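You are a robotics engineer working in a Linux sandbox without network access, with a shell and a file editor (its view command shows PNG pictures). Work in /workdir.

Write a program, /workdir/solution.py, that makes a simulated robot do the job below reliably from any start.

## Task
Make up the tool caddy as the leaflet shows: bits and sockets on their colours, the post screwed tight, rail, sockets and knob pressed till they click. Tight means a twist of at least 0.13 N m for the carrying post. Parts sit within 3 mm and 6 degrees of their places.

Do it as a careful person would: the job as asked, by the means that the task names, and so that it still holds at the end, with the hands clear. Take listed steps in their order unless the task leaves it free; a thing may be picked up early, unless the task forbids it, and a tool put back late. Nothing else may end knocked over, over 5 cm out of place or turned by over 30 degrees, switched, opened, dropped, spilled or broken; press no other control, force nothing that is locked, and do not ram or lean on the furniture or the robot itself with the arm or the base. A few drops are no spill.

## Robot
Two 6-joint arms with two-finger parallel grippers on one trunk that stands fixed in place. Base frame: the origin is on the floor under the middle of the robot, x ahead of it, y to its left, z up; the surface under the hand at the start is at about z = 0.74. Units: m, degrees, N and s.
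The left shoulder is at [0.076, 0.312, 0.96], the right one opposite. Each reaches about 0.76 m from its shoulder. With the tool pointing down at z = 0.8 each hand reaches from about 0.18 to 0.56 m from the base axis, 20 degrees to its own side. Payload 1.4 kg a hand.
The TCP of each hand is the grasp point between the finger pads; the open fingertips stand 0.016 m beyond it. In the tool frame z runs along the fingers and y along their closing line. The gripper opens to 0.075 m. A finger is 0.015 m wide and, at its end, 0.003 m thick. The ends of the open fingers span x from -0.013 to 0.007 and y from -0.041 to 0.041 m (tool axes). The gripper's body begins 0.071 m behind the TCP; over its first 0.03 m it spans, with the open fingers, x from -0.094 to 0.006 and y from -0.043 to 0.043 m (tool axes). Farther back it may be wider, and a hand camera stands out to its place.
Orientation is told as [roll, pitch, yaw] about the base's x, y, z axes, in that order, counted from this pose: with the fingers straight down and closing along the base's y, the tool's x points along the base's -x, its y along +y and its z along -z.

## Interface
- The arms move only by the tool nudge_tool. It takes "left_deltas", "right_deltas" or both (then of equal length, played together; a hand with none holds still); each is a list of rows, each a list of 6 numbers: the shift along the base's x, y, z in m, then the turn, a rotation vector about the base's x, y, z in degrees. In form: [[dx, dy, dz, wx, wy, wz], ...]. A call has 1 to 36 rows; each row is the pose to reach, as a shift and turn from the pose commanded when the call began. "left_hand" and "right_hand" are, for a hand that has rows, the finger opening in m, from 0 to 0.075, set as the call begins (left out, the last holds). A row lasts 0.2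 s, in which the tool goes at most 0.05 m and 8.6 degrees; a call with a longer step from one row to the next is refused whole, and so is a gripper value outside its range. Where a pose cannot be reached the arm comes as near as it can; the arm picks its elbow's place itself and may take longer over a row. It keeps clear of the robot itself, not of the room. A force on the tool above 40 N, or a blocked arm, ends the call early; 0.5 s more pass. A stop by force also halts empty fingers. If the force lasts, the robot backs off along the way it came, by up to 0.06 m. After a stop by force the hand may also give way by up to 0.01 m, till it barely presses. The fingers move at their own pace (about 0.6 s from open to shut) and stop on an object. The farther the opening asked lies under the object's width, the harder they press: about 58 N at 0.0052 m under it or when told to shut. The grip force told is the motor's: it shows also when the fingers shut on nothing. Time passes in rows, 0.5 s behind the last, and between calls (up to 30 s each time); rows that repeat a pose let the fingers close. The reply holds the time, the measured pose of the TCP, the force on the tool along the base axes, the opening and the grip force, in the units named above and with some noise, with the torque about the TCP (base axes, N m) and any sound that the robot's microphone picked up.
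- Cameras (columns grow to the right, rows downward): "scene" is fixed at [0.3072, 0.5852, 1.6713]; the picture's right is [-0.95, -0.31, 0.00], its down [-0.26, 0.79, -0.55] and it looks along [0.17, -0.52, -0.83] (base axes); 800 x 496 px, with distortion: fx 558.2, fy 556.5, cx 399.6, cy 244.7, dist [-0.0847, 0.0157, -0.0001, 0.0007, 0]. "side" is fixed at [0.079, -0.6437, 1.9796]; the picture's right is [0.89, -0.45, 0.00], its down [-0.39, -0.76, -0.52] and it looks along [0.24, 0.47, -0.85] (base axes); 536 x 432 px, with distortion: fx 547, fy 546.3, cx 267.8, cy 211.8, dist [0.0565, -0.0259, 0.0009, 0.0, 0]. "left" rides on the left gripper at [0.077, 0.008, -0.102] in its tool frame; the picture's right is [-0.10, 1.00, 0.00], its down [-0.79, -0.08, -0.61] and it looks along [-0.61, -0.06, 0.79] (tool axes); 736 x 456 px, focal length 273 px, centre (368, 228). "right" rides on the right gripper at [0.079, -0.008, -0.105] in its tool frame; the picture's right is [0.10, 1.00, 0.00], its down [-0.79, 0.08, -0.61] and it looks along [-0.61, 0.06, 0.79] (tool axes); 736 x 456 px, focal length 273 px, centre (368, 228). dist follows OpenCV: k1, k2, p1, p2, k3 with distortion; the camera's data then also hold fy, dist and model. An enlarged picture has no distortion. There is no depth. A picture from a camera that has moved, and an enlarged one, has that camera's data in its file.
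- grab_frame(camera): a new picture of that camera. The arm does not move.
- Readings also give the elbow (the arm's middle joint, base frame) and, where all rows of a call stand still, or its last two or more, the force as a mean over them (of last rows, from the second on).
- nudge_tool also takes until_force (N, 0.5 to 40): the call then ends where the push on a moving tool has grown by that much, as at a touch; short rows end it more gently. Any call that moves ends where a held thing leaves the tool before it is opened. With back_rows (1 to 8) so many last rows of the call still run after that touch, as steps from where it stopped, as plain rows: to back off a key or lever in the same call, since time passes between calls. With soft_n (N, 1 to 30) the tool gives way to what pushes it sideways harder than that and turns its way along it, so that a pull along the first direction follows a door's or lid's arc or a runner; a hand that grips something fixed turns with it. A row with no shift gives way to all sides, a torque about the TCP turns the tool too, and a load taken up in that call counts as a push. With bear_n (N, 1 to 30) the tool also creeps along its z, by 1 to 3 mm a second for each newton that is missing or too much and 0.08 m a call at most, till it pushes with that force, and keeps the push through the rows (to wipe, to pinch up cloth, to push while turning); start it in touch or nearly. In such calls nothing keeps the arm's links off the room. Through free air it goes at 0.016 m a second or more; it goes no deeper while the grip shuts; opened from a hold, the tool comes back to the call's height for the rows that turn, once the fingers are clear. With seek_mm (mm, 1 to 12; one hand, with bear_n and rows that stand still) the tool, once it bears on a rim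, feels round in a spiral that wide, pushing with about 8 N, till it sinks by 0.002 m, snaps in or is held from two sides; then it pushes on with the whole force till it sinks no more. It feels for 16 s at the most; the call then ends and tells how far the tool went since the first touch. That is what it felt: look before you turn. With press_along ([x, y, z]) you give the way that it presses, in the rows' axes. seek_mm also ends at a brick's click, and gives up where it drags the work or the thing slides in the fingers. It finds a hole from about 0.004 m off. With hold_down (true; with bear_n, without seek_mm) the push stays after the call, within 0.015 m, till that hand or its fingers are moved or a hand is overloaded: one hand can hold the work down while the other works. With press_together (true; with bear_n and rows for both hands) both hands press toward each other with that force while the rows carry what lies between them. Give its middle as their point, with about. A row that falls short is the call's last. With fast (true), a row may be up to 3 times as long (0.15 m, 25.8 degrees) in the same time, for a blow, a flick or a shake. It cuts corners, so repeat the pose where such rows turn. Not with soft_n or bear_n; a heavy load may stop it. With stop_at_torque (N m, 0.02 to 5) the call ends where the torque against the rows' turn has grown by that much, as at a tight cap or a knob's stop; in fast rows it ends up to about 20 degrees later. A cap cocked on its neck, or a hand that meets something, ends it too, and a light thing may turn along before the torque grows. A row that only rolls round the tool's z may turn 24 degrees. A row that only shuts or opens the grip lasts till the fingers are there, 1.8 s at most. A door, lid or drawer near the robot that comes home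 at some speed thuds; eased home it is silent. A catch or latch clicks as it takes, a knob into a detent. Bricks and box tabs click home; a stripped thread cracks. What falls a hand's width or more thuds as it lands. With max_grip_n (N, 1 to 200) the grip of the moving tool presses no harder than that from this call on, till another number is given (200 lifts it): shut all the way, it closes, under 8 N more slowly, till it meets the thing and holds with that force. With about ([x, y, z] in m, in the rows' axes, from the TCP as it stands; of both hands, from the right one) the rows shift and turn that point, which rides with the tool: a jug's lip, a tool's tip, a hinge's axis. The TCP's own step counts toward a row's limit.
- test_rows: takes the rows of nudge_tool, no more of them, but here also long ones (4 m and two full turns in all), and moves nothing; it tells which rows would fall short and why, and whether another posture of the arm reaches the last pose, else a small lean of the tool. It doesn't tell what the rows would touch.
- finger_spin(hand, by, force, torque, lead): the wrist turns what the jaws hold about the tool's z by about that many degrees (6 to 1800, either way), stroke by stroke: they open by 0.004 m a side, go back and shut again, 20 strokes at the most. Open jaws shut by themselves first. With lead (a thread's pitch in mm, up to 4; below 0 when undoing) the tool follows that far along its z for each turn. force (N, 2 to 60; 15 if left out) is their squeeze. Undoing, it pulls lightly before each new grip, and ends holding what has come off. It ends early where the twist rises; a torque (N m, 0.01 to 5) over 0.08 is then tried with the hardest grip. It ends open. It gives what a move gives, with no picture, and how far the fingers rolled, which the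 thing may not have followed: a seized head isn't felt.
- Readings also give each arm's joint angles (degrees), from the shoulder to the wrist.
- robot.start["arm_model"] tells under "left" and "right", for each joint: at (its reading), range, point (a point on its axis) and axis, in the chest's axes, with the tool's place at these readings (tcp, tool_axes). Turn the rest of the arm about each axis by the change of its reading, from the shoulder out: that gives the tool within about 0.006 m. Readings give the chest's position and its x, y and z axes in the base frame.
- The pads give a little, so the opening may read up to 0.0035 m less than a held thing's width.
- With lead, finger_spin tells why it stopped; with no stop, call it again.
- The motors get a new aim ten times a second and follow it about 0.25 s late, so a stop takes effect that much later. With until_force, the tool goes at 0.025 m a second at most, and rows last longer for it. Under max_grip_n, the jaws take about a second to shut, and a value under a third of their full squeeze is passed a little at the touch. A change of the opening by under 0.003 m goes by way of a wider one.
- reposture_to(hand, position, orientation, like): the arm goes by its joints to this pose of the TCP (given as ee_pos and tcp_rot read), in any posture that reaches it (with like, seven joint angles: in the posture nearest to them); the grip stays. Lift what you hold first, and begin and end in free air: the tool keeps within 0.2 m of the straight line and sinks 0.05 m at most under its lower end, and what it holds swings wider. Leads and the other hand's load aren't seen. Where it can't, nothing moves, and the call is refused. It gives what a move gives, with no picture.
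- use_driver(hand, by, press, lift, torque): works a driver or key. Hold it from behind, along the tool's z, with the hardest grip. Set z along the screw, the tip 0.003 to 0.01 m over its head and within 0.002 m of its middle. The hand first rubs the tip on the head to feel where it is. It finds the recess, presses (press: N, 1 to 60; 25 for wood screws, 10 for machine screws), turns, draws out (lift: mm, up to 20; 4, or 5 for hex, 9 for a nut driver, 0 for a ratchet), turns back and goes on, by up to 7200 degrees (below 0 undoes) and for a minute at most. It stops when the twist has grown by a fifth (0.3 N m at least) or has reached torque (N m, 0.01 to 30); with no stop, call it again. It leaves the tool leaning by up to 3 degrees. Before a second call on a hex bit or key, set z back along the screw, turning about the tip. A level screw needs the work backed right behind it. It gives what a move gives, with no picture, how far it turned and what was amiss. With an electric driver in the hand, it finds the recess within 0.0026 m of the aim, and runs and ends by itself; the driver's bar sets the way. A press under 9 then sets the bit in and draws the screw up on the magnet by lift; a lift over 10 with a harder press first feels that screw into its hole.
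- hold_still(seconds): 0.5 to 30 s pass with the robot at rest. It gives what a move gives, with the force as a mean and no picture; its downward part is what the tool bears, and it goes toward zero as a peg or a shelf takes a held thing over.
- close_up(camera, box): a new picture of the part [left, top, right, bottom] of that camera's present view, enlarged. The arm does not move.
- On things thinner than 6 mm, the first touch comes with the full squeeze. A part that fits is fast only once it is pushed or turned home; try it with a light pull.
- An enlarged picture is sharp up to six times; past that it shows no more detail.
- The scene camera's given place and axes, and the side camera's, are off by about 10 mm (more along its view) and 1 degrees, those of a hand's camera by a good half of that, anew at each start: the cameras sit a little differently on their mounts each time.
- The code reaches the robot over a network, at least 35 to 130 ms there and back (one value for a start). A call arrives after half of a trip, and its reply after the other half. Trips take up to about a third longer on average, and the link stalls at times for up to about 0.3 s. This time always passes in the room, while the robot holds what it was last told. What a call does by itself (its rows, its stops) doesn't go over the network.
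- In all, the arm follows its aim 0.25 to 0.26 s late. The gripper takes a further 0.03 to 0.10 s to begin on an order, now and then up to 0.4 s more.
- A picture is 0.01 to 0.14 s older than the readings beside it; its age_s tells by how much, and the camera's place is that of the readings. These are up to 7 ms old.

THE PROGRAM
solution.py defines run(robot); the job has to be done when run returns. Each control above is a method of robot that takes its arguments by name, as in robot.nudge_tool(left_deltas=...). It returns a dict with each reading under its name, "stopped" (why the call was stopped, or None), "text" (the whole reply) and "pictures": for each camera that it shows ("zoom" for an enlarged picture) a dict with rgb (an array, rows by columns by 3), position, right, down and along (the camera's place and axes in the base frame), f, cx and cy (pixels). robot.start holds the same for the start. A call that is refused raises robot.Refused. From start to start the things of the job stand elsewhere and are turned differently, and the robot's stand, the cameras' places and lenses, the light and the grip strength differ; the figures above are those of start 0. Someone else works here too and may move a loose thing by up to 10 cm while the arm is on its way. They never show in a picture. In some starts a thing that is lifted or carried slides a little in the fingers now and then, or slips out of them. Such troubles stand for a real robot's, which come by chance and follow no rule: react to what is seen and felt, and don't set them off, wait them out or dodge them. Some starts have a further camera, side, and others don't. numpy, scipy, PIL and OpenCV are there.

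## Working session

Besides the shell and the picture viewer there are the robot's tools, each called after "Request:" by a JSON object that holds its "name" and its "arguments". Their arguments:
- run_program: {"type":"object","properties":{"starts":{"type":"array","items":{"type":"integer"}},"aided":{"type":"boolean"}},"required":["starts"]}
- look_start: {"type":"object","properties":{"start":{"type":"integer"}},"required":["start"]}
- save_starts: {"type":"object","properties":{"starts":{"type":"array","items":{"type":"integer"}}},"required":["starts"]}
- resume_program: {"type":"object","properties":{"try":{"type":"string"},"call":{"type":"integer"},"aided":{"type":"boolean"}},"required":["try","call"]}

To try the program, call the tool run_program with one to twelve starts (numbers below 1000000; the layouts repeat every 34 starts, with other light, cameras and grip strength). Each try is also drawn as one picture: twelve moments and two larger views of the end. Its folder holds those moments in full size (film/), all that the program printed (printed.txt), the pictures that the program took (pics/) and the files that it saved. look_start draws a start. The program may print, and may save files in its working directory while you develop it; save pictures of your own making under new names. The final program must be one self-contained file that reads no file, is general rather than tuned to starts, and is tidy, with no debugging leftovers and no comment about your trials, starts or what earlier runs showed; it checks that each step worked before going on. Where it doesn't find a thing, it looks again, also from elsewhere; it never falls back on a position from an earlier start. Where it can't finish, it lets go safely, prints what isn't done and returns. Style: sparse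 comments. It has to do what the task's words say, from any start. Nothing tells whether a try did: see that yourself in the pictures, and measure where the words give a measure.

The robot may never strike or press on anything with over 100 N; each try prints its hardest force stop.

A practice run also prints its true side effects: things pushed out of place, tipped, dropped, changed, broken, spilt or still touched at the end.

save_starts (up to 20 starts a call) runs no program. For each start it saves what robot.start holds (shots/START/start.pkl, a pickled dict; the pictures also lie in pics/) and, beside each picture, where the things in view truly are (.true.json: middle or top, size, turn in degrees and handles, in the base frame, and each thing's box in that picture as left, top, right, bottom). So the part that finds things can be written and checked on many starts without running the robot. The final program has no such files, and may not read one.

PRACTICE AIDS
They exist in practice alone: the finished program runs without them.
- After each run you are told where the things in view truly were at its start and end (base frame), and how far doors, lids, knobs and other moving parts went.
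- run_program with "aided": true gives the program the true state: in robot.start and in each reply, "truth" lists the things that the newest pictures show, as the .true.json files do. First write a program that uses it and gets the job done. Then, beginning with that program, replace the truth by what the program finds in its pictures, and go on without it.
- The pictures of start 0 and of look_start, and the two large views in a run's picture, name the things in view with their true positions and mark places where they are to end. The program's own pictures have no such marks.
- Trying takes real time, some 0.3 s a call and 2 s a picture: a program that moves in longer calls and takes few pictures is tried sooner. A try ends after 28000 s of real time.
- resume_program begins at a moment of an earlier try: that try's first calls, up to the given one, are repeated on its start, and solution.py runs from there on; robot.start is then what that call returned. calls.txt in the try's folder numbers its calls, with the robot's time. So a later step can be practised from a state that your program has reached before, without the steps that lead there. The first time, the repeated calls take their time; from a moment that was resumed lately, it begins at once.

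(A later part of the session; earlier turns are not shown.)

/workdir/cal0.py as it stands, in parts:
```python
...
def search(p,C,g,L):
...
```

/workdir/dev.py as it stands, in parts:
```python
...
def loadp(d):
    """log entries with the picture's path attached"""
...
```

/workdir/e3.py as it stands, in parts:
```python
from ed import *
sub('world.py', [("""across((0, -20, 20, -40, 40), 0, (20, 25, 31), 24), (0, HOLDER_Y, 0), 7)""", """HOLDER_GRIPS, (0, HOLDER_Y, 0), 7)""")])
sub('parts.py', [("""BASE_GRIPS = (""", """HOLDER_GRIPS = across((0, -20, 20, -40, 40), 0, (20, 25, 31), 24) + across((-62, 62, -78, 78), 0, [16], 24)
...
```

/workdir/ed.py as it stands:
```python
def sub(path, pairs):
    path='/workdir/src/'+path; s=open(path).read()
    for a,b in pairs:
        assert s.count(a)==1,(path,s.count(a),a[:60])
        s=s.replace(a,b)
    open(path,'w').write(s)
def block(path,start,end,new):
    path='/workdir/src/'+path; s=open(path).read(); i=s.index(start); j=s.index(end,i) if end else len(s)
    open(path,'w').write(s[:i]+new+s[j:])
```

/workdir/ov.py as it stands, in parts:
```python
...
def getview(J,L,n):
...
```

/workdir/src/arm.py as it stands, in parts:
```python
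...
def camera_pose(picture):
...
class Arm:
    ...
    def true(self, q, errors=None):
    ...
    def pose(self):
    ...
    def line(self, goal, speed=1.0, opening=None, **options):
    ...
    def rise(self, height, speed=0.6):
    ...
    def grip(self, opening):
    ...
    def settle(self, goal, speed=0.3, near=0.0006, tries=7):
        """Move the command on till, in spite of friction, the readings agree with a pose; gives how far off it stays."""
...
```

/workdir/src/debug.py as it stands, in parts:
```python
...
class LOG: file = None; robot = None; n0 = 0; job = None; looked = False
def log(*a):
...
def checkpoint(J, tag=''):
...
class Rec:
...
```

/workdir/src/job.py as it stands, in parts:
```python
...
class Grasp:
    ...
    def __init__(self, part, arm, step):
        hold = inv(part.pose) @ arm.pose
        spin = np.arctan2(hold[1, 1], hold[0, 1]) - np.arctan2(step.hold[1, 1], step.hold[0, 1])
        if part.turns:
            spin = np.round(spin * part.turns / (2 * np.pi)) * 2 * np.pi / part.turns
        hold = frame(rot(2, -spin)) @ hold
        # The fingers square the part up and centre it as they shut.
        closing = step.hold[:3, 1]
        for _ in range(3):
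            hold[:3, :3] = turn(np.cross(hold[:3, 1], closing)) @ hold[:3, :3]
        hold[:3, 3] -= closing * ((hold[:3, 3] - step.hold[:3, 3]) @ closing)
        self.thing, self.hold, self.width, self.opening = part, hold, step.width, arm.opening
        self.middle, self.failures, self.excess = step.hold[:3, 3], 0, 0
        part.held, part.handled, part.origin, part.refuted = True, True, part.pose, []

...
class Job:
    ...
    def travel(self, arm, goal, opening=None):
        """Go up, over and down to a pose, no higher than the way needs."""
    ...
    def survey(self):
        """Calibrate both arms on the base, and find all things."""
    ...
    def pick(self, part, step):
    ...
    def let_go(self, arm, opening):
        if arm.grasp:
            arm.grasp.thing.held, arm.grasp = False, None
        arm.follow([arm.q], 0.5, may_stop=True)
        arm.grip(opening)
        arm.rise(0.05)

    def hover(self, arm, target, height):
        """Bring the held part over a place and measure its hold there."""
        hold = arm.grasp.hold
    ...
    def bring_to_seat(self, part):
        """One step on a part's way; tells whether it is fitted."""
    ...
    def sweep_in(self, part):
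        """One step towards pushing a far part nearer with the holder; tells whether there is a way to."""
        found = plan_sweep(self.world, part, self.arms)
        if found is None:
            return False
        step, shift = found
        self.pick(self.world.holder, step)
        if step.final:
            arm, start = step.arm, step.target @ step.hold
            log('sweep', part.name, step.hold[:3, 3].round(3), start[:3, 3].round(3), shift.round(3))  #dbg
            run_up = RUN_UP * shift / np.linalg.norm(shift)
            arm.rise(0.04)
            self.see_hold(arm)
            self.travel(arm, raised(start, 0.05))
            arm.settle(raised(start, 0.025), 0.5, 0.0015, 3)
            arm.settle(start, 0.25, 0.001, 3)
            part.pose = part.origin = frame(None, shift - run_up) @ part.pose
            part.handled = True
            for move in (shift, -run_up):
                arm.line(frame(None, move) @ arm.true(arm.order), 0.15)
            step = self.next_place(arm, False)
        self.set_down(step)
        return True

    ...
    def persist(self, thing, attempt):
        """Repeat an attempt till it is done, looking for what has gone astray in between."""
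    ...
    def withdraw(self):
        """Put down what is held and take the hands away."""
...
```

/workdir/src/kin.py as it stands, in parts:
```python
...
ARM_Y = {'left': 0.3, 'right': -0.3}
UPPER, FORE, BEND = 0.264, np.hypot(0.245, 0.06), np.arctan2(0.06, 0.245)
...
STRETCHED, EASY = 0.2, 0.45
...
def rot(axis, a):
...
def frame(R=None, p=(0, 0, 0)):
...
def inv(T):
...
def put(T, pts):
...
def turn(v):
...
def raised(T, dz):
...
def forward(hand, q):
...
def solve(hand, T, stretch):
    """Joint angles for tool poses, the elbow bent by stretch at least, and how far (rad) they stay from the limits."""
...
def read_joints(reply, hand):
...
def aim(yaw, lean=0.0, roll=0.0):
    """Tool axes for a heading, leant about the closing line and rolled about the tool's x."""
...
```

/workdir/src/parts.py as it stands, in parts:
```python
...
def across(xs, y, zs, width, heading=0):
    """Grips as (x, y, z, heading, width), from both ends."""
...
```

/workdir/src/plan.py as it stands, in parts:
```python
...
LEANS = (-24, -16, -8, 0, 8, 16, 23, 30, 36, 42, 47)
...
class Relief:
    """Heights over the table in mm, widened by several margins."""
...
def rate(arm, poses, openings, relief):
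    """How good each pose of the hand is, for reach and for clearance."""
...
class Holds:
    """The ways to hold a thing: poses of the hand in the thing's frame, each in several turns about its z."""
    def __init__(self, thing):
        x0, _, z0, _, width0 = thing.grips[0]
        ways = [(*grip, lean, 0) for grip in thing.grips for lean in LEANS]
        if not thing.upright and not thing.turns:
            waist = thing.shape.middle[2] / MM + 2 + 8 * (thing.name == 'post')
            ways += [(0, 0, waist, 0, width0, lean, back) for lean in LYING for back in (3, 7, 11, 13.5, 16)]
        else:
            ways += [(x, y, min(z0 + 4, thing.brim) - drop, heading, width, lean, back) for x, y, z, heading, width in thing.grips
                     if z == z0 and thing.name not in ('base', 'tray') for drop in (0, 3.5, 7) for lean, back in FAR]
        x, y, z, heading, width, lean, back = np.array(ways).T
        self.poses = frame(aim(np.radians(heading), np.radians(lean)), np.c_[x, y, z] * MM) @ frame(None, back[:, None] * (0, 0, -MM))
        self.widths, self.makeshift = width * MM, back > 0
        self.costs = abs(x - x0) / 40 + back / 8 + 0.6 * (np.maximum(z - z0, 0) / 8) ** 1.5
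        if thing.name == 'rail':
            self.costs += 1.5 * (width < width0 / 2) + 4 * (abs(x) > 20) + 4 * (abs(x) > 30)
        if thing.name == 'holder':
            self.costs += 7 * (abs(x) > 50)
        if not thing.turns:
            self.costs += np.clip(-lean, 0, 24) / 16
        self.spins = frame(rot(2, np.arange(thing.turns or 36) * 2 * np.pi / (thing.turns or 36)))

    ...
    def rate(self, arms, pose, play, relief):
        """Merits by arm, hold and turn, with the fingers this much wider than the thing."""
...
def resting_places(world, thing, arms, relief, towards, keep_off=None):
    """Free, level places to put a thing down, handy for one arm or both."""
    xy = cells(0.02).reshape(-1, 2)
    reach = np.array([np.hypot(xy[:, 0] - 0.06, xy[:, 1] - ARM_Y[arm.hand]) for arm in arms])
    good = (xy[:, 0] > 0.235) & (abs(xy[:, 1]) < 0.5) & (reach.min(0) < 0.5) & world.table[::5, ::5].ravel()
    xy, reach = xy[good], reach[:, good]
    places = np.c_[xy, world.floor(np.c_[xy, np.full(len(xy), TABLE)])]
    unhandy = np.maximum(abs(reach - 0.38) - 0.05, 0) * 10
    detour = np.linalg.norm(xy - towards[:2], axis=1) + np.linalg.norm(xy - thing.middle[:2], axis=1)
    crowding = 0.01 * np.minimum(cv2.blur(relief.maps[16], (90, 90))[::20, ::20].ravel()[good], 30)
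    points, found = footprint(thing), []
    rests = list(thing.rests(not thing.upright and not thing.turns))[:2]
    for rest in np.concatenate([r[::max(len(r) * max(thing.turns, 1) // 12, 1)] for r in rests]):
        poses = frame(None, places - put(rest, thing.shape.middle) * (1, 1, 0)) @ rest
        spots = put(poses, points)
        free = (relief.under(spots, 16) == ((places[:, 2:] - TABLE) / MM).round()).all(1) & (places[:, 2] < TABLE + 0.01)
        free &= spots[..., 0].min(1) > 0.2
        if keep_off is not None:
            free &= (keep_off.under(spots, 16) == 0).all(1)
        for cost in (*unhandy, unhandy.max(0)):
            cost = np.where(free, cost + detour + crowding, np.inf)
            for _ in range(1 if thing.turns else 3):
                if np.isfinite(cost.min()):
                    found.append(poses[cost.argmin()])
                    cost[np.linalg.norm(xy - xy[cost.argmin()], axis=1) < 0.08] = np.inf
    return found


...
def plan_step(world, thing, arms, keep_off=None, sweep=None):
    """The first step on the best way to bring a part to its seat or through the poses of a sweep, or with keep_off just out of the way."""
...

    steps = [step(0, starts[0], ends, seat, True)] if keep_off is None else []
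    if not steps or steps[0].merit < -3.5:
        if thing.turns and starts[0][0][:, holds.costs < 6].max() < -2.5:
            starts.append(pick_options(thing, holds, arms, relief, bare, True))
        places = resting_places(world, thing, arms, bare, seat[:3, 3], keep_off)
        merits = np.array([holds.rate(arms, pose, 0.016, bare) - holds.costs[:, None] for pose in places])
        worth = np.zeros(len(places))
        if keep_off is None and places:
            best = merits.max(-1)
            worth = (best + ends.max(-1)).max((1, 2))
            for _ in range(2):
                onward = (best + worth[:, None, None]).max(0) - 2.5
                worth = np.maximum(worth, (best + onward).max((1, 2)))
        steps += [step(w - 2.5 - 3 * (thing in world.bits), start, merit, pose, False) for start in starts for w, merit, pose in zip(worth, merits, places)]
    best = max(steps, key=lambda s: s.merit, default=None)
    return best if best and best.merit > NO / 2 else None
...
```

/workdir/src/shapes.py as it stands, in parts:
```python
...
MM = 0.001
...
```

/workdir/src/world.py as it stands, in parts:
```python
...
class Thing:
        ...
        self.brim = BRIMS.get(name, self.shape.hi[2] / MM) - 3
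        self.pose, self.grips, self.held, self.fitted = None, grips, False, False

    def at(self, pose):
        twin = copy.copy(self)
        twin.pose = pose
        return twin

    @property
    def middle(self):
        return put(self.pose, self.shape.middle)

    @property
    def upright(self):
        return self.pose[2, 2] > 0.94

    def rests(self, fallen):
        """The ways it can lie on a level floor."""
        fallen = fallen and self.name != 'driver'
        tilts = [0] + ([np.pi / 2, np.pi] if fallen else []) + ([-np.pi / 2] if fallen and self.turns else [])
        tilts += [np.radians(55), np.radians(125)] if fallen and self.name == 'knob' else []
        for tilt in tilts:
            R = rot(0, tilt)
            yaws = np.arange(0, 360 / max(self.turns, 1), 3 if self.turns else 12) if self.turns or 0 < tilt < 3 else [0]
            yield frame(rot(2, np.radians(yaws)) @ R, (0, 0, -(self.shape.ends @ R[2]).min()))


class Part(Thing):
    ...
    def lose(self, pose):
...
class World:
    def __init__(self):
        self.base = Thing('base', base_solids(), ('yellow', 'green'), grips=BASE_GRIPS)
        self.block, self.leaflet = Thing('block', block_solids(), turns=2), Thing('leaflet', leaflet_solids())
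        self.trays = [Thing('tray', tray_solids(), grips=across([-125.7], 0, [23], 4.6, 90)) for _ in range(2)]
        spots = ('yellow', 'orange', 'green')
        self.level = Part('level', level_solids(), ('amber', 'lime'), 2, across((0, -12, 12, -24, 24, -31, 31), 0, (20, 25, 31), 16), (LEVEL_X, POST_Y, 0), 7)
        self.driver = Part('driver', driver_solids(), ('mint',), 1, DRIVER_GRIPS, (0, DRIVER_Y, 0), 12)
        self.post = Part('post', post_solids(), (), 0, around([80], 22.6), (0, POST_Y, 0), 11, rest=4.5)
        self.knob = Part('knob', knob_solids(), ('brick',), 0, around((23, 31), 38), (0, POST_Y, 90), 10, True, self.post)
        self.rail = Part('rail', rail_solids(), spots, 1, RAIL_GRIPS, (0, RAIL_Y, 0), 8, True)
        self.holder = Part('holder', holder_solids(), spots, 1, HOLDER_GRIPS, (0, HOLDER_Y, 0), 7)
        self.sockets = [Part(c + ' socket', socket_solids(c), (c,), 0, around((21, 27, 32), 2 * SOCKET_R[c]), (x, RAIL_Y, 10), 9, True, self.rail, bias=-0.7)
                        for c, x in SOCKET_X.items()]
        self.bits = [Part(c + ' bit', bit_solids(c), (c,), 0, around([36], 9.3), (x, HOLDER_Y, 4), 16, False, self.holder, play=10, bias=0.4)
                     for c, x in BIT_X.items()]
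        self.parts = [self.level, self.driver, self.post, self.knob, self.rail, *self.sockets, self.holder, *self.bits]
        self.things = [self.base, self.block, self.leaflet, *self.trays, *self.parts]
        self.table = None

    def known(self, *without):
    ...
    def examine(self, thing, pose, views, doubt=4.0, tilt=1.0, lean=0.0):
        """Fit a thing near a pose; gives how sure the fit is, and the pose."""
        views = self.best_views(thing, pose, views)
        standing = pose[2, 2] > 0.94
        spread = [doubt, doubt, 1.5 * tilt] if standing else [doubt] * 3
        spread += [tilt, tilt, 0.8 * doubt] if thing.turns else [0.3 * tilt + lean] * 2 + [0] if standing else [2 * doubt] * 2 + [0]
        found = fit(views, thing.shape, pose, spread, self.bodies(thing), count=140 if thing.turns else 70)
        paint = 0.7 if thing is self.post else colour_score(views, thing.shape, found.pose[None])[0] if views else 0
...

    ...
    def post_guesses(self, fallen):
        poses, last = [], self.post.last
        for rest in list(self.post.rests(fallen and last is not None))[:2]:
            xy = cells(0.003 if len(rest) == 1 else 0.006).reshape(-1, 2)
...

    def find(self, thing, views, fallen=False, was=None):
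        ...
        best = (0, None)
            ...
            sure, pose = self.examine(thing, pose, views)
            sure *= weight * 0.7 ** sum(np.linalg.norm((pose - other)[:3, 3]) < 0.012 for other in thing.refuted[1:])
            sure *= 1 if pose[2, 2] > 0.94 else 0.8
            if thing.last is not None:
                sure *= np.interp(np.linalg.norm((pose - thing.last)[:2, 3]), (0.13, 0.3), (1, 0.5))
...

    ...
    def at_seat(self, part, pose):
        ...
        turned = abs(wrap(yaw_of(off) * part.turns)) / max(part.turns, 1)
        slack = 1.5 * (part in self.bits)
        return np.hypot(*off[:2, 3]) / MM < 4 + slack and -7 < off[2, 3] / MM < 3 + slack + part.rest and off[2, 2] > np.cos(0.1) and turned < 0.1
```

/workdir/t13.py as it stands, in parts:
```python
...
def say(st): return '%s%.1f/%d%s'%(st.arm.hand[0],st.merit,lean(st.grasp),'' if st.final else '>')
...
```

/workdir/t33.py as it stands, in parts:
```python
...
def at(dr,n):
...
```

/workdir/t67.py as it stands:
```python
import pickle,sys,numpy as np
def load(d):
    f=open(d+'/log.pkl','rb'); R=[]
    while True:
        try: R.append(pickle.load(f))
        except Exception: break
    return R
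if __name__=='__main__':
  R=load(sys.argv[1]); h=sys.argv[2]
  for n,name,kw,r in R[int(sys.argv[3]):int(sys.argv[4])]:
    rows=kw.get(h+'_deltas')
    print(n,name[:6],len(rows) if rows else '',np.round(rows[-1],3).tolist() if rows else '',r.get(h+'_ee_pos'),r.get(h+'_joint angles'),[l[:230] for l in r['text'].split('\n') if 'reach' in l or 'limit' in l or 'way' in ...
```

View /workdir/o.png

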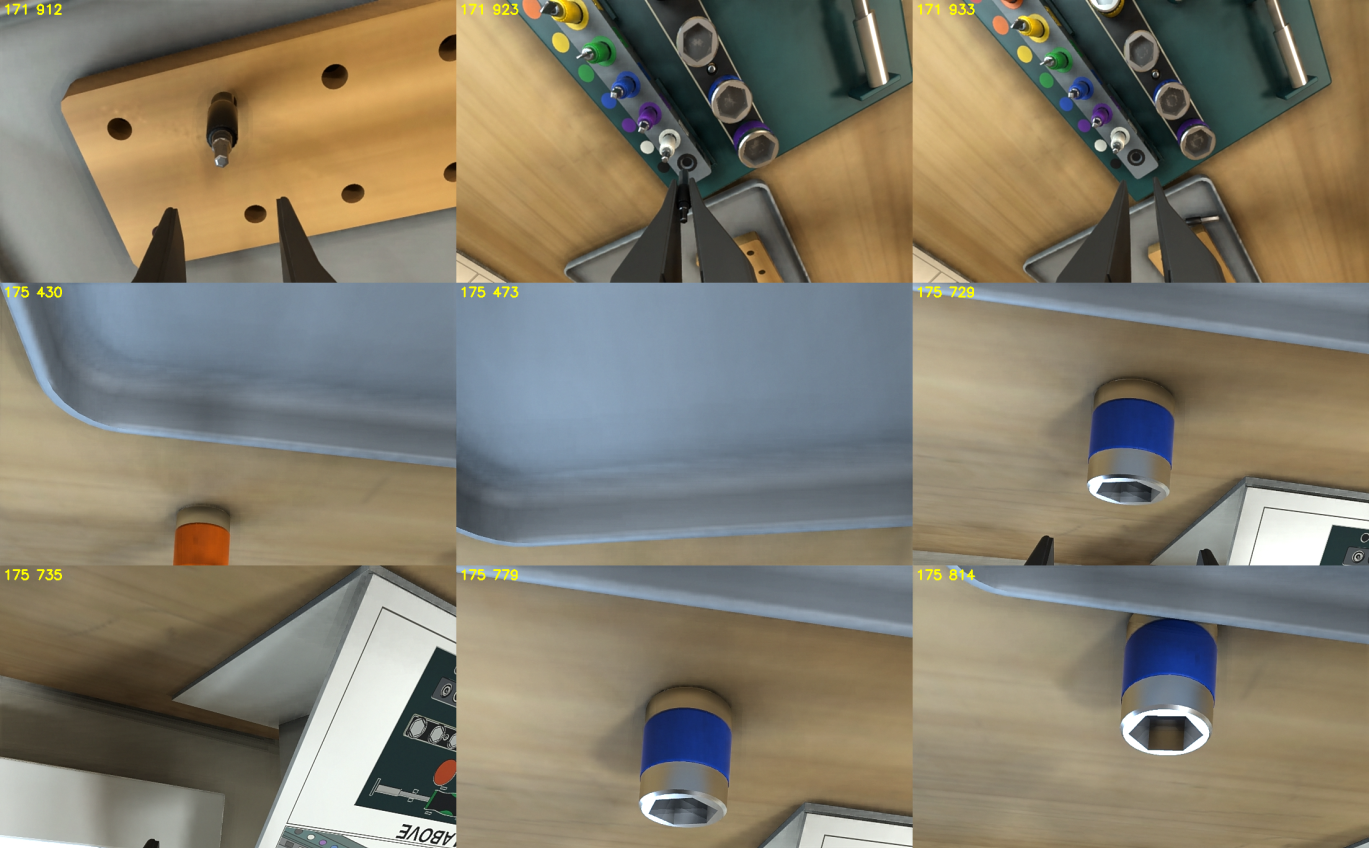

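```bash
cd /workdir; cat > t71.py <<'E'
from t33 import *
dr='runs/047_start175'; L=loadp(dr); J=at(dr,430); a=J.arms[1]
for m,name,kw,rep in L[1:]:
    if any(n-3<=m<=n+1 for n in (430,473,539,735,778)):
        if 'path' in rep:
            v=getview(J,L,m); p=list(rep['pictures'].values())[0]; print(m,kw['box'],p.get('age_s'),np.degrees(v.q).round(1),rep.get('clock'),round(v.f),v.centre.round())
        else: print(m,len(kw.get('right_deltas',[])),np.round(kw.get('right_deltas',[0])[-1],3),rep['right_joint angles'],rep['clock'],rep['right_wrist_force'])
print(np.degrees([BEND,STRETCHED,EASY]), np.degrees(a.errors[:6]).round(1))
E
python3 t71.py; cat > t72.py <<'E'
import glob,re,numpy as np
Z=[]
for d in sorted(glob.glob('runs/04[3567]_*')+glob.glob('runs/03[67]_*')):
    last=None
    for l in open(d+'/dbg.txt'):
        if ' go ' in l: last=l
        m=re.search(r'seated (\w+) bit ([\d.]+)',l)
        if m and last:
            z=float(last.split('] [')[1].split()[2]); Z.append(z)
            if z>3: print(d[5:],l.strip()[:60],'|',last.strip()[5:60])
            last=None
print(len(Z),np.percentile(Z,[1,10,50,90,97]))
E
python3 t72.py
```

```text
427 4 [-0.019 -0.02   0.101 -0.03   0.027 -0.   ] [45.3, 50.4, 0.0, 40.4, 76.3, 90.8, 4.1] 640.6 [3.2, 2.3, 1.2]
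428 10 [  0.319  -0.427   0.018  12.988 -40.505 -35.437] [-8.8, 55.8, 0.0, 40.6, 29.0, 82.3, -9.1] 643.2 [-2.3, -0.3, -1.0]
429 7 [ 0.035 -0.005 -0.121 -0.009 -0.053 -0.   ] [-8.8, 75.0, 0.0, 31.6, 18.6, 82.3, -9.1] 645.2 [-6.1, 1.9, -1.1]
430 [245, 3, 510, 167] 0.021 [-8.8 75.6 30.1 19.9  7.7  9.1] None 758 [342. 625.]
431 5 [-0.034  0.005  0.118  0.009  0.051  0.   ] [-8.7, 59.3, 0.0, 37.1, 31.1, 82.3, -9.1] 647.0 [7.5, -2.0, 2.2]
470 10 [  0.462   0.065  -0.122 -20.689 -45.272  13.55 ] [-5.2, 73.7, 0.0, 32.2, 18.0, 99.8, 6.3] 696.7 [3.9, -0.2, -0.5]
471 [260, 0, 480, 136] 0.044 [-5.4 73.7 31.5 18.2 -9.8 -6.3] None 913 [361. 763.]
472 1 [0. 0. 0. 0. 0. 0.] [-5.3, 73.3, 0.0, 33.7, 17.8, 99.8, 6.3] 697.6 [-7.3, 0.2, 2.0]
473 [260, 0, 480, 136] 0.023 [-5.3 73.7 32.7 18.4 -9.8 -6.3] None 913 [361. 763.]
474 5 [-0.035  0.003  0.12   0.005  0.052 -0.   ] [-5.1, 57.5, 0.0, 38.1, 31.0, 99.9, 6.3] 699.6 [-3.2, 0.2, 0.4]
536 10 [  0.465   0.064  -0.119 -14.838 -48.307  33.21 ] [-8.7, 73.2, 0.0, 32.1, 17.5, 82.5, -8.8] 771.9 [-9.3, 0.7, 1.7]
537 [290, 0, 484, 120] 0.02 [-8.8 74.5 30.  18.1  7.6  8.9] None 1035 [296. 865.]
538 1 [0. 0. 0. 0. 0. 0.] [-8.6, 73.8, 0.0, 32.6, 18.1, 82.3, -8.9] 772.8 [-7.4, 1.6, 0.5]
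539 [290, 0, 484, 120] 0.032 [-8.6 74.2 31.6 18.7  7.6  8.9] None 1035 [296. 865.]
540 5 [-0.035  0.005  0.118  0.009  0.053  0.   ] [-8.6, 58.5, 0.0, 36.2, 30.6, 82.3, -8.9] 774.6 [5.3, -1.1, 1.6]
732 0 0 [3.5, 80.0, 0.0, 30.7, 17.4, 91.2, -1.2] 1065.2 [-4.8, -0.5, 0.6]
733 2 [-0.004 -0.     0.03  -0.     0.006 -0.   ] [3.5, 75.7, 0.0, 29.9, 20.7, 91.2, -1.2] 1066.8 [2.6, -0.1, -0.1]
734 4 [-0.006 -0.007  0.008 -1.198 -6.46  19.945] [-0.6, 68.3, 0.0, 49.6, 6.3, 72.1, -15.8] 1068.2 [7.2, -0.7, -1.5]
735 [228, 27, 497, 194] 0.036 [-0.6 68.9 48.3  6.9 17.9 15.8] None 745 [383. 549.]
736 5 [-0.014  0.     0.122  0.001  0.023  0.   ] [-0.8, 58.4, 0.0, 39.5, 24.5, 72.1, -15.8] 1070.0 [2.9, 0.0, -0.7]
775 0 0 [-32.9, 5.7, 0.0, 102.3, 66.8, 90.1, -2.0] 1118.2 [0.8, -0.2, 0.3]
776 10 [  0.458   0.187  -0.127 -13.163 -46.673  32.893] [3.5, 71.5, 0.0, 38.4, 15.5, 91.3, -1.2] 1120.9 [-0.7, -0.7, -0.6]
777 [242, 0, 501, 160] 0.048 [ 3.4 71.8 38.4 15.8 -1.3  1.1] None 775 [358. 648.]
778 1 [0. 0. 0. 0. 0. 0.] [3.4, 71.6, 0.0, 38.9, 16.3, 91.2, -1.2] 1121.8 [-6.2, -0.6, 0.0]
779 [242, 0, 501, 160] 0.027 [ 3.4 71.9 38.2 16.7 -1.3  1.2] None 775 [358. 648.]
[13.7608 11.4592 25.7831] [-1.5 -0.5  0.6  4.8 -0.2 -2.4]
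037_start144 629    seated red bit 0.52 [-0.2  1.   2.  -0.1 -0.1  0. ] |   go [ 1.1 -0.5  0.  -6. ] [ 1.5  0.   3.3  0.3 -0.3  0
047_start171 933    seated black bit 0.50 [-2.2  1.9 -0.7  0.  -0.  -0. ] |   go [ 1.3  2.5  0.  -6. ] [ 2.   2.1  9.6 -0.1  0.6  0
047_start172 863    seated black bit 0.51 [ 0.7 -0.3 -0.9 -0.   0.   0. ] |   go [-0.1 -0.1  0.  -6. ] [-1.3 -0.4  3.5  0.1 -0.  -0
047_start178 634    seated red bit 0.62 [ 0.6  0.7  1.5 -0.1 -0.1 -0. ] |   go [ 3.1  0.7  0.  -6. ] [ 2.7  1.   4.1  0.3 -0.2 -0
047_start178 715    seated green bit 0.59 [ 0.3  0.4  1.7 -0.1  0.  -0. ] |   go [ 4.   0.4  0.  -6. ] [ 3.9  1.1  3.6 -0.2 -0.3 -0
409 [-2.2   -1.1    0.     1.     1.576]
```

```bash
cd /workdir; cat > t73.py <<'E'
from t33 import *
from t67 import load
ALL=[]
for d in sorted(glob.glob('runs/04[357]_*')+glob.glob('runs/03[2367]_*')):
    R=load(d); r0=R[0][3]; M={h:inv(forward(h,read_joints(r0,h)))@camera_pose(r0['pictures'][h]) for h in ARM_Y}; o=''; nf=0
    for n,name,kw,r in R:
        if name=='close_up':
            h=kw['camera']; q=read_joints(last,h); v=solve(h,camera_pose(r['pictures']['zoom'])@inv(M[h]),0)[0]; dq=np.degrees(v-q); ALL.append(abs(dq[1:4]).max()); nf+=q[2]<.75
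            if abs(dq[3]-dq[2])>.7 and dq[3]*dq[2]<0: o+=' %d%s:%s%.1f'%(n,h[0],np.degrees(q[1:4]).round().astype(int),dq[3]-dq[2])
        else: last=r
    if o: print(d[5:],nf,o[:260])
print(np.percentile(ALL,[50,90,99,99.8]))
E
python3 t73.py; grep -l "passed its limit" runs/0[34]*/dbg.txt
```

```text
032_start110 9  57l:[57 35 62]-1.2 105l:[70 36 40]-1.1 374r:[63 52 24]1.1 459r:[57 68  8]0.7 527r:[72 40 24]1.2 849r:[64 46 31]0.8 1242l:[27 80 50]-0.8
032_start111 13  50l:[56 37 53]-0.9 54l:[55 35 70]-1.0 278r:[73 37 12]0.9 846r:[69 37 63]0.7
032_start113 11  106l:[67 41 27]-1.5 108l:[67 42 27]-1.1 149l:[73 41  8]-1.6 836l:[64 39 53]-0.9
032_start114 4  83l:[67 43 36]-1.3 662l:[69 43 19]-1.5
032_start115 15  39r:[57 32 75]0.8 55l:[58 36 56]-0.9 190r:[64 46 34]0.7 194r:[38 67 55]0.9 254r:[64 45 41]1.0 256r:[64 45 41]1.1 260r:[38 67 55]1.0 297r:[65 44 34]1.3 329r:[61 39 49]1.0 585r:[70 34 39]1.1 806r:[61 50 68]-0.7 1112r:[52 60 67]0.8 1165l:[61 31 71]-1.0
032_start117 4  235r:[70 41 20]0.9 791l:[70 38 30]-1.2 1052r:[67 40 29]1.0 1054r:[64 47 27]0.9
032_start118 3  157l:[70 43 20]-1.4
032_start119 3  12l:[24 77 57]-0.7 122r:[67 39 66]1.3 133r:[68 31 71]2.0 159r:[48 59 50]0.7 162r:[48 53 56]0.7 170l:[52 49 78]-0.9 315r:[46 58 51]0.8 326r:[46 53 55]0.9 353r:[72 38 22]0.9 492r:[66 48 24]0.8 711l:[61 45 66]-0.9 737l:[55 57 51]-0.8 746l:[55 56 53]-0.7 763l:[53
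032_start120 10  145l:[78 30 14]-2.4 147l:[78 30 14]-3.1 149l:[76 34 13]-2.4 221l:[49 52 58]-0.9 250l:[76 33 17]-2.3 322r:[62 48 57]-0.8 371r:[57 42 81]-0.9 628l:[72 41 10]-2.1 768l:[44 59 49]-0.8 772l:[34 80 31]-0.8 783l:[28 77 46]-1.0 823l:[35 78 32]-0.7
032_start121 2  29r:[47 53 63]0.8 60l:[41 66 45]-0.8 62l:[48 52 70]-0.9 786l:[57 51 54]-0.7 824l:[62 44 50]-0.7
033_start122 6  55l:[53 42 69]-0.8 279r:[77 32 13]1.1
033_start123 2  321r:[72 45  6]0.9 458r:[65 45 31]1.5 561r:[70 40 21]0.7
033_start124 3  184r:[51 67 47]1.5
033_start125 5  37r:[47 51 73]0.8 101l:[ 15 127  21]-0.7 138l:[65 39 63]-0.8 359r:[66 52 16]0.9 802l:[58 48 55]-0.7 929l:[57 49 49]-0.7
033_start126 6  31r:[57 36 70]0.8 515r:[75 32 23]0.8 718r:[70 39 22]1.0
033_start128 2  62l:[46 55 76]0.9
033_start130 3  132l:[68 42 28]-0.9
033_start131 2  51l:[30 76 42]-0.9 63l:[49 42 67]-1.0 97r:[54 66 60]1.2 143l:[53 63 62]-0.9 174l:[40 90 45]-0.8 383r:[61 56 40]1.1
033_start132 7  119r:[52 48 69]0.8 372r:[67 42 39]0.7 420r:[74 37 17]1.1 645l:[59 48 54]-0.9 679l:[57 50 52]-0.8
036_start122 8  61l:[49 48 54]-0.8 401r:[78 31 13]1.2 426r:[63 43 57]0.8 658l:[62 50 62]-0.8 795l:[57 55 49]-0.8 819l:[64 41 56]-1.0 828l:[62 42 57]-0.9 850l:[66 38 55]-1.0 860l:[62 44 52]-0.9
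036_start124 2  396r:[51 51 59]-0.7 407r:[30 68 52]0.8 538r:[55 61 31]0.8 678l:[61 50 60]-0.7
036_start128 4  379r:[76 30 25]1.3 432r:[74 36 13]0.9 460r:[74 33 22]0.9 822l:[27 78 45]-0.8
036_start129 4  464r:[78 28 19]1.2
036_start130 1  61l:[47 48 62]-0.9 126l:[67 43 28]-1.3 168r:[60 50 72]-0.7 172r:[59 41 60]0.8
036_start131 2  50l:[30 78 41]-0.9 261l:[54 46 81]-0.9 432r:[55 59 43]0.8 444r:[55 56 48]1.0 618l:[72 38 25]-1.8 645l:[66 41 64]-0.7 685l:[22 91 53]-0.9 798l:[35 74 69]-1.1 806l:[51 67 65]-0.9 832l:[37 71 68]-1.2 863l:[ 17 102  38]-0.9 937l:[48 70 65]-0.8 941l:[23 92 54]-1.0
036_start133 2  543l:[70 39 34]-1.1 719l:[37 73 33]-0.7
036_start134 3  373l:[75 30 29]-3.0 396l:[29 78 51]-0.7 415l:[76 32 29]-2.8
036_start135 1  415r:[67 43 28]0.9 538r:[64 48 31]0.7 605l:[65 43 75]0.9
036_start137 3  67l:[67 47 20]-1.1 392r:[67 42 33]0.8 539r:[72 37 28]1.1 573l:[67 47 25]-0.8 684l:[62 45 47]-0.8
036_start138 6  343r:[72 38 24]0.8
036_start140 4  341r:[63 44 53]0.7 454r:[75 31 30]0.9 846l:[57 59 33]-0.8
037_start128 6  47l:[34 68 63]-0.7 53l:[34 79 26]-0.7 346r:[76 31 24]1.0 396r:[73 39 13]0.8 422r:[71 39 20]0.8 641l:[59 49 54]-0.9 664l:[58 52 48]-0.8 689l:[64 41 52]-1.0 696l:[63 39 55]-1.0 713l:[62 47 43]-1.2 722l:[60 47 43]-1.4
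037_start130 5  23r:[29 70 58]0.7 60l:[45 59 48]-0.7 357l:[66 46 27]-1.0
037_start133 3  698l:[71 40 32]-1.0
037_start136 3  143l:[72 37 32]-1.3 452l:[68 46 22]-1.0
037_start139 8  99l:[67 37 52]-0.9
037_start141 4  39r:[46 47 61]0.8 41r:[  5 106  63]-1.2 54l:[43 55 49]-0.7 147r:[57 57 61]0.8 195r:[53 54 38]0.9 337r:[63 46 58]1.0 412r:[68 47  6]1.4 509r:[74 35 19]1.6 515r:[69 48  7]0.9 517r:[69 49  7]0.9 561r:[71 37 19]1.4 626r:[67 49 10]2.0 628r:[67 48 10]1.2 719r:[70 4
037_start142 6  59l:[44 50 73]-0.7 243l:[69 34 67]-1.0 866l:[57 53 55]-0.7 913l:[63 43 56]-1.1 915l:[63 43 56]-0.9 926l:[65 37 62]-0.9 930l:[34 77 55]-0.8
037_start143 3  60l:[48 50 53]-0.9 194r:[78 31 20]1.1 422r:[72 37 22]0.8
037_start144 5  141l:[67 42 38]-1.3
037_start149 7  58l:[48 47 53]-0.9 60l:[48 47 53]-1.0 481r:[68 39 35]0.7 810l:[61 45 46]-0.8
037_start152 4  61l:[48 51 65]-0.7 63l:[46 55 51]-0.9 123l:[72 38 26]-2.0 299r:[70 37 37]1.3 371r:[62 45 50]0.9 401r:[54 62 33]0.8 497r:[65 39 75]-1.0 688l:[61 46 66]-0.9 713l:[56 54 54]-0.8 771l:[56 56 49]-0.7 781l:[54 57 50]-1.0 796l:[61 46 53]-1.1 805l:[60 46 55]-0.9 819r
037_start153 3  400r:[70 39 28]0.9 721l:[61 47 50]-0.8 737l:[42 62 68]-0.9
043_start145 4  53l:[46 57 54]-0.7 55l:[48 52 63]-0.7 233r:[73 38 12]1.0 353r:[73 31 66]1.7 486l:[59 55 42]-0.8 497l:[59 49 49]-0.8 526l:[52 59 52]-0.7 539l:[58 51 55]-0.8 548l:[58 49 58]-0.8 571l:[54 56 49]-0.8 585l:[64 41 57]-1.1 592l:[64 36 62]-1.5 644r:[65 43 25]0.9 666r
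043_start147 6  60l:[45 57 49]-1.1 200l:[69 44 18]-1.0 202l:[69 40 27]-1.6 518r:[73 39 18]0.8 790l:[57 51 60]-0.7 835l:[60 47 55]-0.8 879l:[60 48 47]-1.2 889l:[60 45 52]-1.5
043_start148 2  86l:[69 39 40]-1.0 449l:[72 38 23]-0.8
043_start154 0  180l:[50 47 53]-0.8
043_start155 2  51l:[38 73 55]-0.8 600l:[62 46 69]-1.3 609l:[62 42 72]-1.3 787l:[49 64 63]-0.7 849l:[56 54 51]-0.7 871l:[55 57 43]-0.7 881l:[54 56 46]-0.8 893l:[61 45 49]-0.7 900l:[60 45 51]-0.8
043_start157 1  321r:[74 37 16]1.2
043_start159 1  58l:[51 48 53]-0.9 144r:[63 44 74]0.7 146r:[63 44 74]0.8 677l:[56 55 39]-0.8 687l:[57 51 44]-0.8
043_start164 10  51l:[45 53 47]-1.2 53l:[42 58 66]-0.9 151r:[62 36 84]0.8 221r:[63 35 84]1.5 302l:[48 79 24]-0.8 310l:[45 81 25]-0.9 739l:[69 35 66]-2.0 751l:[64 44 60]-1.8 759l:[65 39 66]-1.8 849l:[50 65 60]-1.1 857l:[51 62 64]-1.0 860l:[41 63 66]-1.2 862l:[35 78 42]-0.7 879
043_start177 3  10l:[28 71 58]-0.8 59l:[49 48 54]-0.7 115r:[79 26 27]1.0 144l:[61 50 62]-0.9 152l:[62 45 68]-0.8 217l:[31 73 49]-0.7 601l:[57 60 56]-0.8 697l:[53 60 57]-1.1 718l:[58 50 62]-0.9 739l:[53 59 51]-0.9 748l:[53 57 54]-0.7 761l:[60 47 56]-1.1 769l:[61 44 60]-1.1 78
045_start150 5  304r:[68 43 27]0.7 414l:[42 61 64]-0.7 504r:[80 26 20]1.6 834l:[56 56 49]-0.7 842l:[55 56 51]-0.9 855l:[62 44 54]-1.0 865l:[63 41 58]-0.9 879r:[67 40 30]1.0
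045_start154 7  119l:[77 34 12]-2.4 121l:[77 34 12]-2.8 147l:[79 28 17]-3.9 622l:[73 39 11]-1.9
045_start158 2  124r:[58 55 51]1.3
045_start160 3  47l:[39 70 55]1.0 81r:[50 67 59]-0.8 109l:[60 54 52]1.2 116l:[59 51 56]1.0 130r:[58 55 59]-0.8 143r:[57 52 62]-0.7 177r:[49 55 73]-0.8 383r:[52 64 61]-1.3 418r:[50 65 63]-1.1 433r:[51 67 59]-0.7 526r:[67 47 18]0.9 710l:[72 39 31]1.0 786l:[55 57 62]0.9 794l:[5
045_start162 7  57l:[49 50 51]-0.7 535r:[76 33 15]1.0 563r:[75 33 23]1.3 697l:[58 51 59]-0.7 705l:[57 50 61]-0.9 753l:[59 48 55]-1.0 766l:[58 52 47]-0.8 789l:[65 39 53]-1.3 797l:[65 34 58]-1.2
045_start165 1  565l:[72 38 24]-1.4
045_start166 5  389r:[74 37 17]0.8 655l:[63 41 54]-1.1 662l:[64 35 59]-1.3 677l:[61 47 45]-0.8 684l:[61 45 47]-0.9 689r:[73 32 29]0.8
045_start167 0  386r:[60 53 69]-0.8 583l:[69 45 27]-1.3 585l:[69 44 27]-1.5 597l:[ 34 115 -13]-0.7
045_start168 2  451l:[75 32 28]-2.0
045_start190 2  101r:[69 39 35]0.8 313r:[77 32 13]1.1
047_start169 2  154l:[58 53 68]-0.8 240l:[50 56 69]-0.7 276l:[51 55 70]-0.8 297r:[51 66 62]0.7 315r:[46 66 66]0.7 536r:[50 45 60]0.8 1191l:[36 73 63]-0.8
047_start170 2  81l:[71 41 23]-1.6
047_start171 5  82l:[70 41 21]-1.5 90l:[54 48 46]-1.4 123l:[66 45 27]-1.1 658l:[69 45 25]-1.0 660l:[69 45 25]-1.0 774l:[58 51 54]-0.9
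047_start172 6  122l:[76 31 30]-2.2 402r:[72 38 25]0.8 451r:[71 40 21]0.8 837l:[65 36 63]-0.8
047_start173 8  57l:[34 71 42]-0.7 93l:[64 47 38]-1.0 101l:[66 40 46]-1.3 558l:[65 49 53]-0.7 620l:[54 60 37]-0.8
047_start174 6  52l:[49 47 59]-1.1 56l:[44 58 41]-0.9 66l:[65 43 47]-1.2 197r:[58 43 60]0.8 448r:[73 37 27]0.9 452r:[48 53 67]-0.7 725l:[62 49 54]-1.1 828l:[57 52 52]-0.8 837l:[56 52 54]-0.8 850l:[62 44 56]-1.1 860l:[61 43 58]-0.8 876l:[59 50 48]-0.8 887l:[58 49 50]-0.8 913l
047_start175 9  52l:[46 56 50]-1.0 188r:[64 37 65]0.7 192r:[53 53 39]0.9 430r:[75 32 19]2.7 471r:[74 32 18]0.8 473r:[73 34 18]1.6 537r:[73 32 17]2.7 539r:[74 33 18]1.6 635r:[67 47 15]1.1 729r:[74 35 19]1.4 735r:[68 50  6]1.9 779r:[72 39 16]1.1 814r:[64 53 10]0.7 1156r:[67 47
047_start176 4  60l:[44 52 73]0.8 490r:[67 46 18]0.7 512r:[61 48 70]0.9 781l:[58 52 52]-0.8 823l:[64 39 59]-1.1
047_start178 7  55l:[52 47 51]-1.0 118l:[66 44 37]-1.0 572l:[44 59 57]-1.0 719l:[56 57 48]-0.9 776l:[66 37 59]-0.7
047_start179 7  62l:[46 54 69]-0.7 873l:[65 38 58]-0.9 883l:[65 34 62]-1.0
047_start180 2  138l:[64 42 52]-1.0 285r:[49 46 61]0.8
047_start181 3  57l:[49 50 52]-1.2 135l:[66 44 25]-0.9 776l:[60 49 46]-0.8 794l:[58 50 47]-0.8
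[0.1237 0.3063 0.6712 1.1388]
runs/033_start124/dbg.txt
runs/037_start141/dbg.txt
runs/047_start175/dbg.txt
```

```bash
cd /workdir; grep "rail" runs/047_start180/dbg.txt | head -8 | cut -c1-130;  python3 t67.py runs/047_start180 right 0 2000 | awk '/close_/{print $1}' | awk '$1>330 && $1<400' | tr '\n' ' '
```

```text
  63 found rail 0.66 [ 0.009 -0.005  1.     0.505 -0.17   0.745]
 285 take rail right -9.5 staging tilt 7 [ 0.505 -0.17   0.745]
 298 TROUBLE rail it slipped out of the fingers
 336 found rail 0.39 [ 0.003  1.     0.026  0.506 -0.23   0.751]
 417 found rail 0.42 [ 0.007  1.     0.009  0.504 -0.231  0.754]
 456 found rail 0.53 [ 0.001  1.     0.     0.504 -0.231  0.754]
 494 found rail 0.50 [ 0.002  1.     0.005  0.504 -0.231  0.753]
 555 found rail 0.50 [ 0.004  1.    -0.002  0.504 -0.23   0.753]
332 334 336 339 351 360 364 368 372 376 380 384 388 392 397 
```

```bash
cd /workdir; cat > e.py <<'E'
from ed import *
sub('world.py',[("play=10, bias=0.4","play=5.5, bias=0.4"),
("""        for tilt in tilts:
            R = rot(0, tilt)
            yaws = np.arange(0, 360 / max(self.turns, 1), 3 if self.turns else 12) if self.turns or 0 < tilt < 3 else [0]
            yield frame(rot(2, np.radians(yaws)) @ R, (0, 0, -(self.shape.ends @ R[2]).min()))
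""","""        tilts += [np.radians(134), np.radians(-134)] if fallen and self.name == 'rail' else []
        return [self.tilted(tilt) for tilt in tilts]

    def tilted(self, tilt):
        R = rot(0, tilt)
        yaws = np.arange(0, 360 / max(self.turns, 1), 3 if self.turns else 12) if self.turns or 0 < tilt < 3 else [0]
        return frame(rot(2, np.radians(yaws)) @ R, (0, 0, -(self.shape.ends @ R[2]).min()))

    def tipping(self):
        \"\"\"The ways to let go of a toppled bar so that it falls a quarter turn back.\"\"\"
        _, width, height = np.ptp(self.shape.solids[0] @ rot(0, self.toppled).T, axis=0)
        back = min(np.arctan2(width, height) + 0.35, 1.06)
        return [raised(self.tilted(side * (abs(self.toppled) - back)), 0.008 * (back > 0.8)) for side in (1, -1)]
"""),
("""    def rests(self, fallen):""","""    @property
    def toppled(self):
        \"\"\"How far a bar has rolled over about its length, to the quarter turn.\"\"\"
        roll = np.arctan2(self.pose[2, 1], self.pose[2, 2]) * bool(self.turns)
        return np.round(0.57 * roll) * np.pi / 2

    def rests(self, fallen):"""),
("spread += [tilt, tilt, 0.8 * doubt] if thing.turns else [0.3 * tilt + lean] * 2 + [0] if standing else [2 * doubt] * 2 + [0]\n",
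 """if thing.turns:
            spread += [0.8 * doubt if abs(up) > 0.5 else tilt for up in pose[2, :3]]
        else:
            spread += [0.3 * tilt + lean if standing else 2 * doubt] * 2 + [0]
"""),
("for rest in list(self.post.rests(fallen and last is not None))[:2]:","for rest in self.post.rests(fallen and last is not None)[:2]:"),
("""sum(np.linalg.norm((pose - other)[:3, 3]) < 0.012 for other in thing.refuted[1:])
            sure *= 1 if pose[2, 2] > 0.94 else 0.8
""","""sum(np.linalg.norm(put(pose - other, thing.shape.middle)) < 0.012 for other in thing.refuted[1:])
            sure *= 1 if pose[2, 2] > 0.94 else 0.7 if pose[2, 2] < -0.94 else 0.8
"""),
("slack = 1.5 * (part in self.bits)","slack = 1.5 * (part in self.bits or part is self.driver)"),
])
sub('plan.py',[
("""        if not thing.upright and not thing.turns:
            waist""","""        if thing.toppled:
            bar = thing.shape.solids[0] @ rot(0, thing.toppled).T / MM
            grips = across((0, -8, 8), bar[:, 1].mean(), [bar[:, 2].max() + 8], np.ptp(bar[:, 1]))
            ways = [(*grip, lean, 0) for grip in grips for lean in LEANS]
        elif not thing.upright and not thing.turns:
            waist"""),
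("""        self.poses = frame(aim(np.radians(heading), np.radians(lean)), np.c_[x, y, z] * MM) @ frame(None, back[:, None] * (0, 0, -MM))
""","""        poses = frame(aim(np.radians(heading), np.radians(lean)), np.c_[x, y, z] * MM) @ frame(None, back[:, None] * (0, 0, -MM))
        self.poses = frame(rot(0, -thing.toppled)) @ poses
"""),
("rests = list(thing.rests(not thing.upright and not thing.turns))[:2]","rests = thing.tipping() if thing.toppled else thing.rests(not thing.upright and not thing.turns)[:2]"),
("        if keep_off is None and places:","        if keep_off is None and places and not thing.toppled:"),
])
sub('job.py',[
("""        spin = np.arctan2(hold[1, 1], hold[0, 1]) - np.arctan2(step.hold[1, 1], step.hold[0, 1])
""","""        off = hold @ inv(step.hold)
        spin = np.arctan2(off[1, 0] - off[0, 1], off[0, 0] + off[1, 1])
"""),
("""        arm.grip(opening)
        arm.rise(0.05)
""","""        arm.grip(opening)
        if abs(arm.pose[2, 1]) > 0.5:
            arm.line(arm.true(arm.order) @ frame(None, (0, 0, -0.02)), 0.2)
        arm.rise(0.05)
"""),
("            part.handled = True\n","            part.handled, part.refuted = True, []\n"),
])
E
python3 e.py; cat > t74.py <<'E'
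from t33 import *
J=at('runs/047_start180',420); W,arms=J.world,J.arms
for p,ph in [(W.rail,None),(W.rail,90),(W.rail,134),(W.level,90),(W.level,180),(W.holder,-90),(W.holder,180)]:
    keep=p.pose; 
    if p is not W.rail: W.rail.pose=None
    if ph: p.pose=frame(None,(.5,-.23,.744))@p.tilted(np.radians(ph))[3]
    t0=time.time(); s=plan_step(W,p,arms); print(p.name,ph,np.degrees(p.toppled),s and (say(s),s.width,s.target[:3,3].round(3),s.target[2,:3].round(2),(s.target@s.hold)[2].round(3)),round(time.time()-t0)); p.pose=keep
E
python3 t74.py; python3 t30.py runs/047_start181; python3 t58.py 2>&1 | tail -3 | cut -c1-200
cat > x24.py <<'E'
def run(robot):
    import traceback
    robot = Rec(robot); job = Job(robot); LOG.job = job; W = job.world
    job.survey(); checkpoint(job, 'survey')
    job.persist(W.base, job.draw_base_near)
    for part in (W.level, W.rail, W.holder):
        count = [0]
        def spoil():
            if part.toppled or count[0] > 1: return True
            if not part.held:
                step = plan_step(W, part, job.arms, Relief([])); job.pick(part, step)
            arm = job.out; g = arm.grasp; count[0] += 1
            relief = Relief(W.known())
            P = np.array([raised(p, .035) @ s @ frame(rot(0, r)) for p in resting_places(W, part, [arm], relief, part.middle) for s in Holds(part).spins for r in (-1.05, 1.05)])
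            T = P[rate(arm, P @ g.hold, g.width + .03, relief).argmax()]
            job.travel(arm, raised(T, .03) @ g.hold); arm.settle(T @ frame(rot(0, .4 * np.sign(T[2, 1]))) @ g.hold, tries=2)
            arm.grasp = None; arm.grip(g.width + .02); arm.line(arm.true(arm.order) @ frame(None, (0, 0, -.04)), 2); arm.rise(.06); part.lose(T)
        try:
            job.persist(part, spoil); log('SPOILT', part.name, part.pose[2, :3].round(2))
            job.persist(part, lambda: job.bring_to_seat(part))
        except Exception as reason:
            log('STOP', reason, '' if isinstance(reason, (Stuck, Trouble)) else traceback.format_exc())
    job.withdraw()
E
python3 build.py dev '' x24.py
```

```text
181 level l-5.5/42 x=-31 z=31 w=16 True rail r-9.6/7> x=0 z=21 w=24 rail r-4.1/15 x=18 z=28 w=9 T:it does not click
      [0.356 0.056]
  take knob r-1.8/29 [0.    0.    0.031]
 -> True 1s
Traceback (most recent call last):
  File "/workdir/t74.py", line 7, in <module>
    t0=time.time(); s=plan_step(W,p,arms); print(p.name,ph,np.degrees(p.toppled),s and (say(s),s.width,s.target[:3,3].round(3),s.target[2,:3].round(2),(s.target@s.hold)[2].round(3)),round(time.time()-t0)); p.pose=keep
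                      ~~~~~~~~~^^^^^^^^^^
  File "/workdir/src/plan.py", line 198, in plan_step
    holds, goals = Holds(thing), [world.base.pose @ thing.seat] if sweep is None else sweep
                   ~~~~~^^^^^^^
  File "/workdir/src/plan.py", line 98, in __init__
    if thing.toppled:
       ^^^^^^^^^^^^^
  File "/workdir/src/world.py", line 39, in toppled
    roll = np.arctan2(self.pose[2, 1], self.pose[2, 2]) * bool(self.turns)
                      ~~~~~~~~~^^^^^^
TypeError: 'NoneType' object is not subscriptable
```

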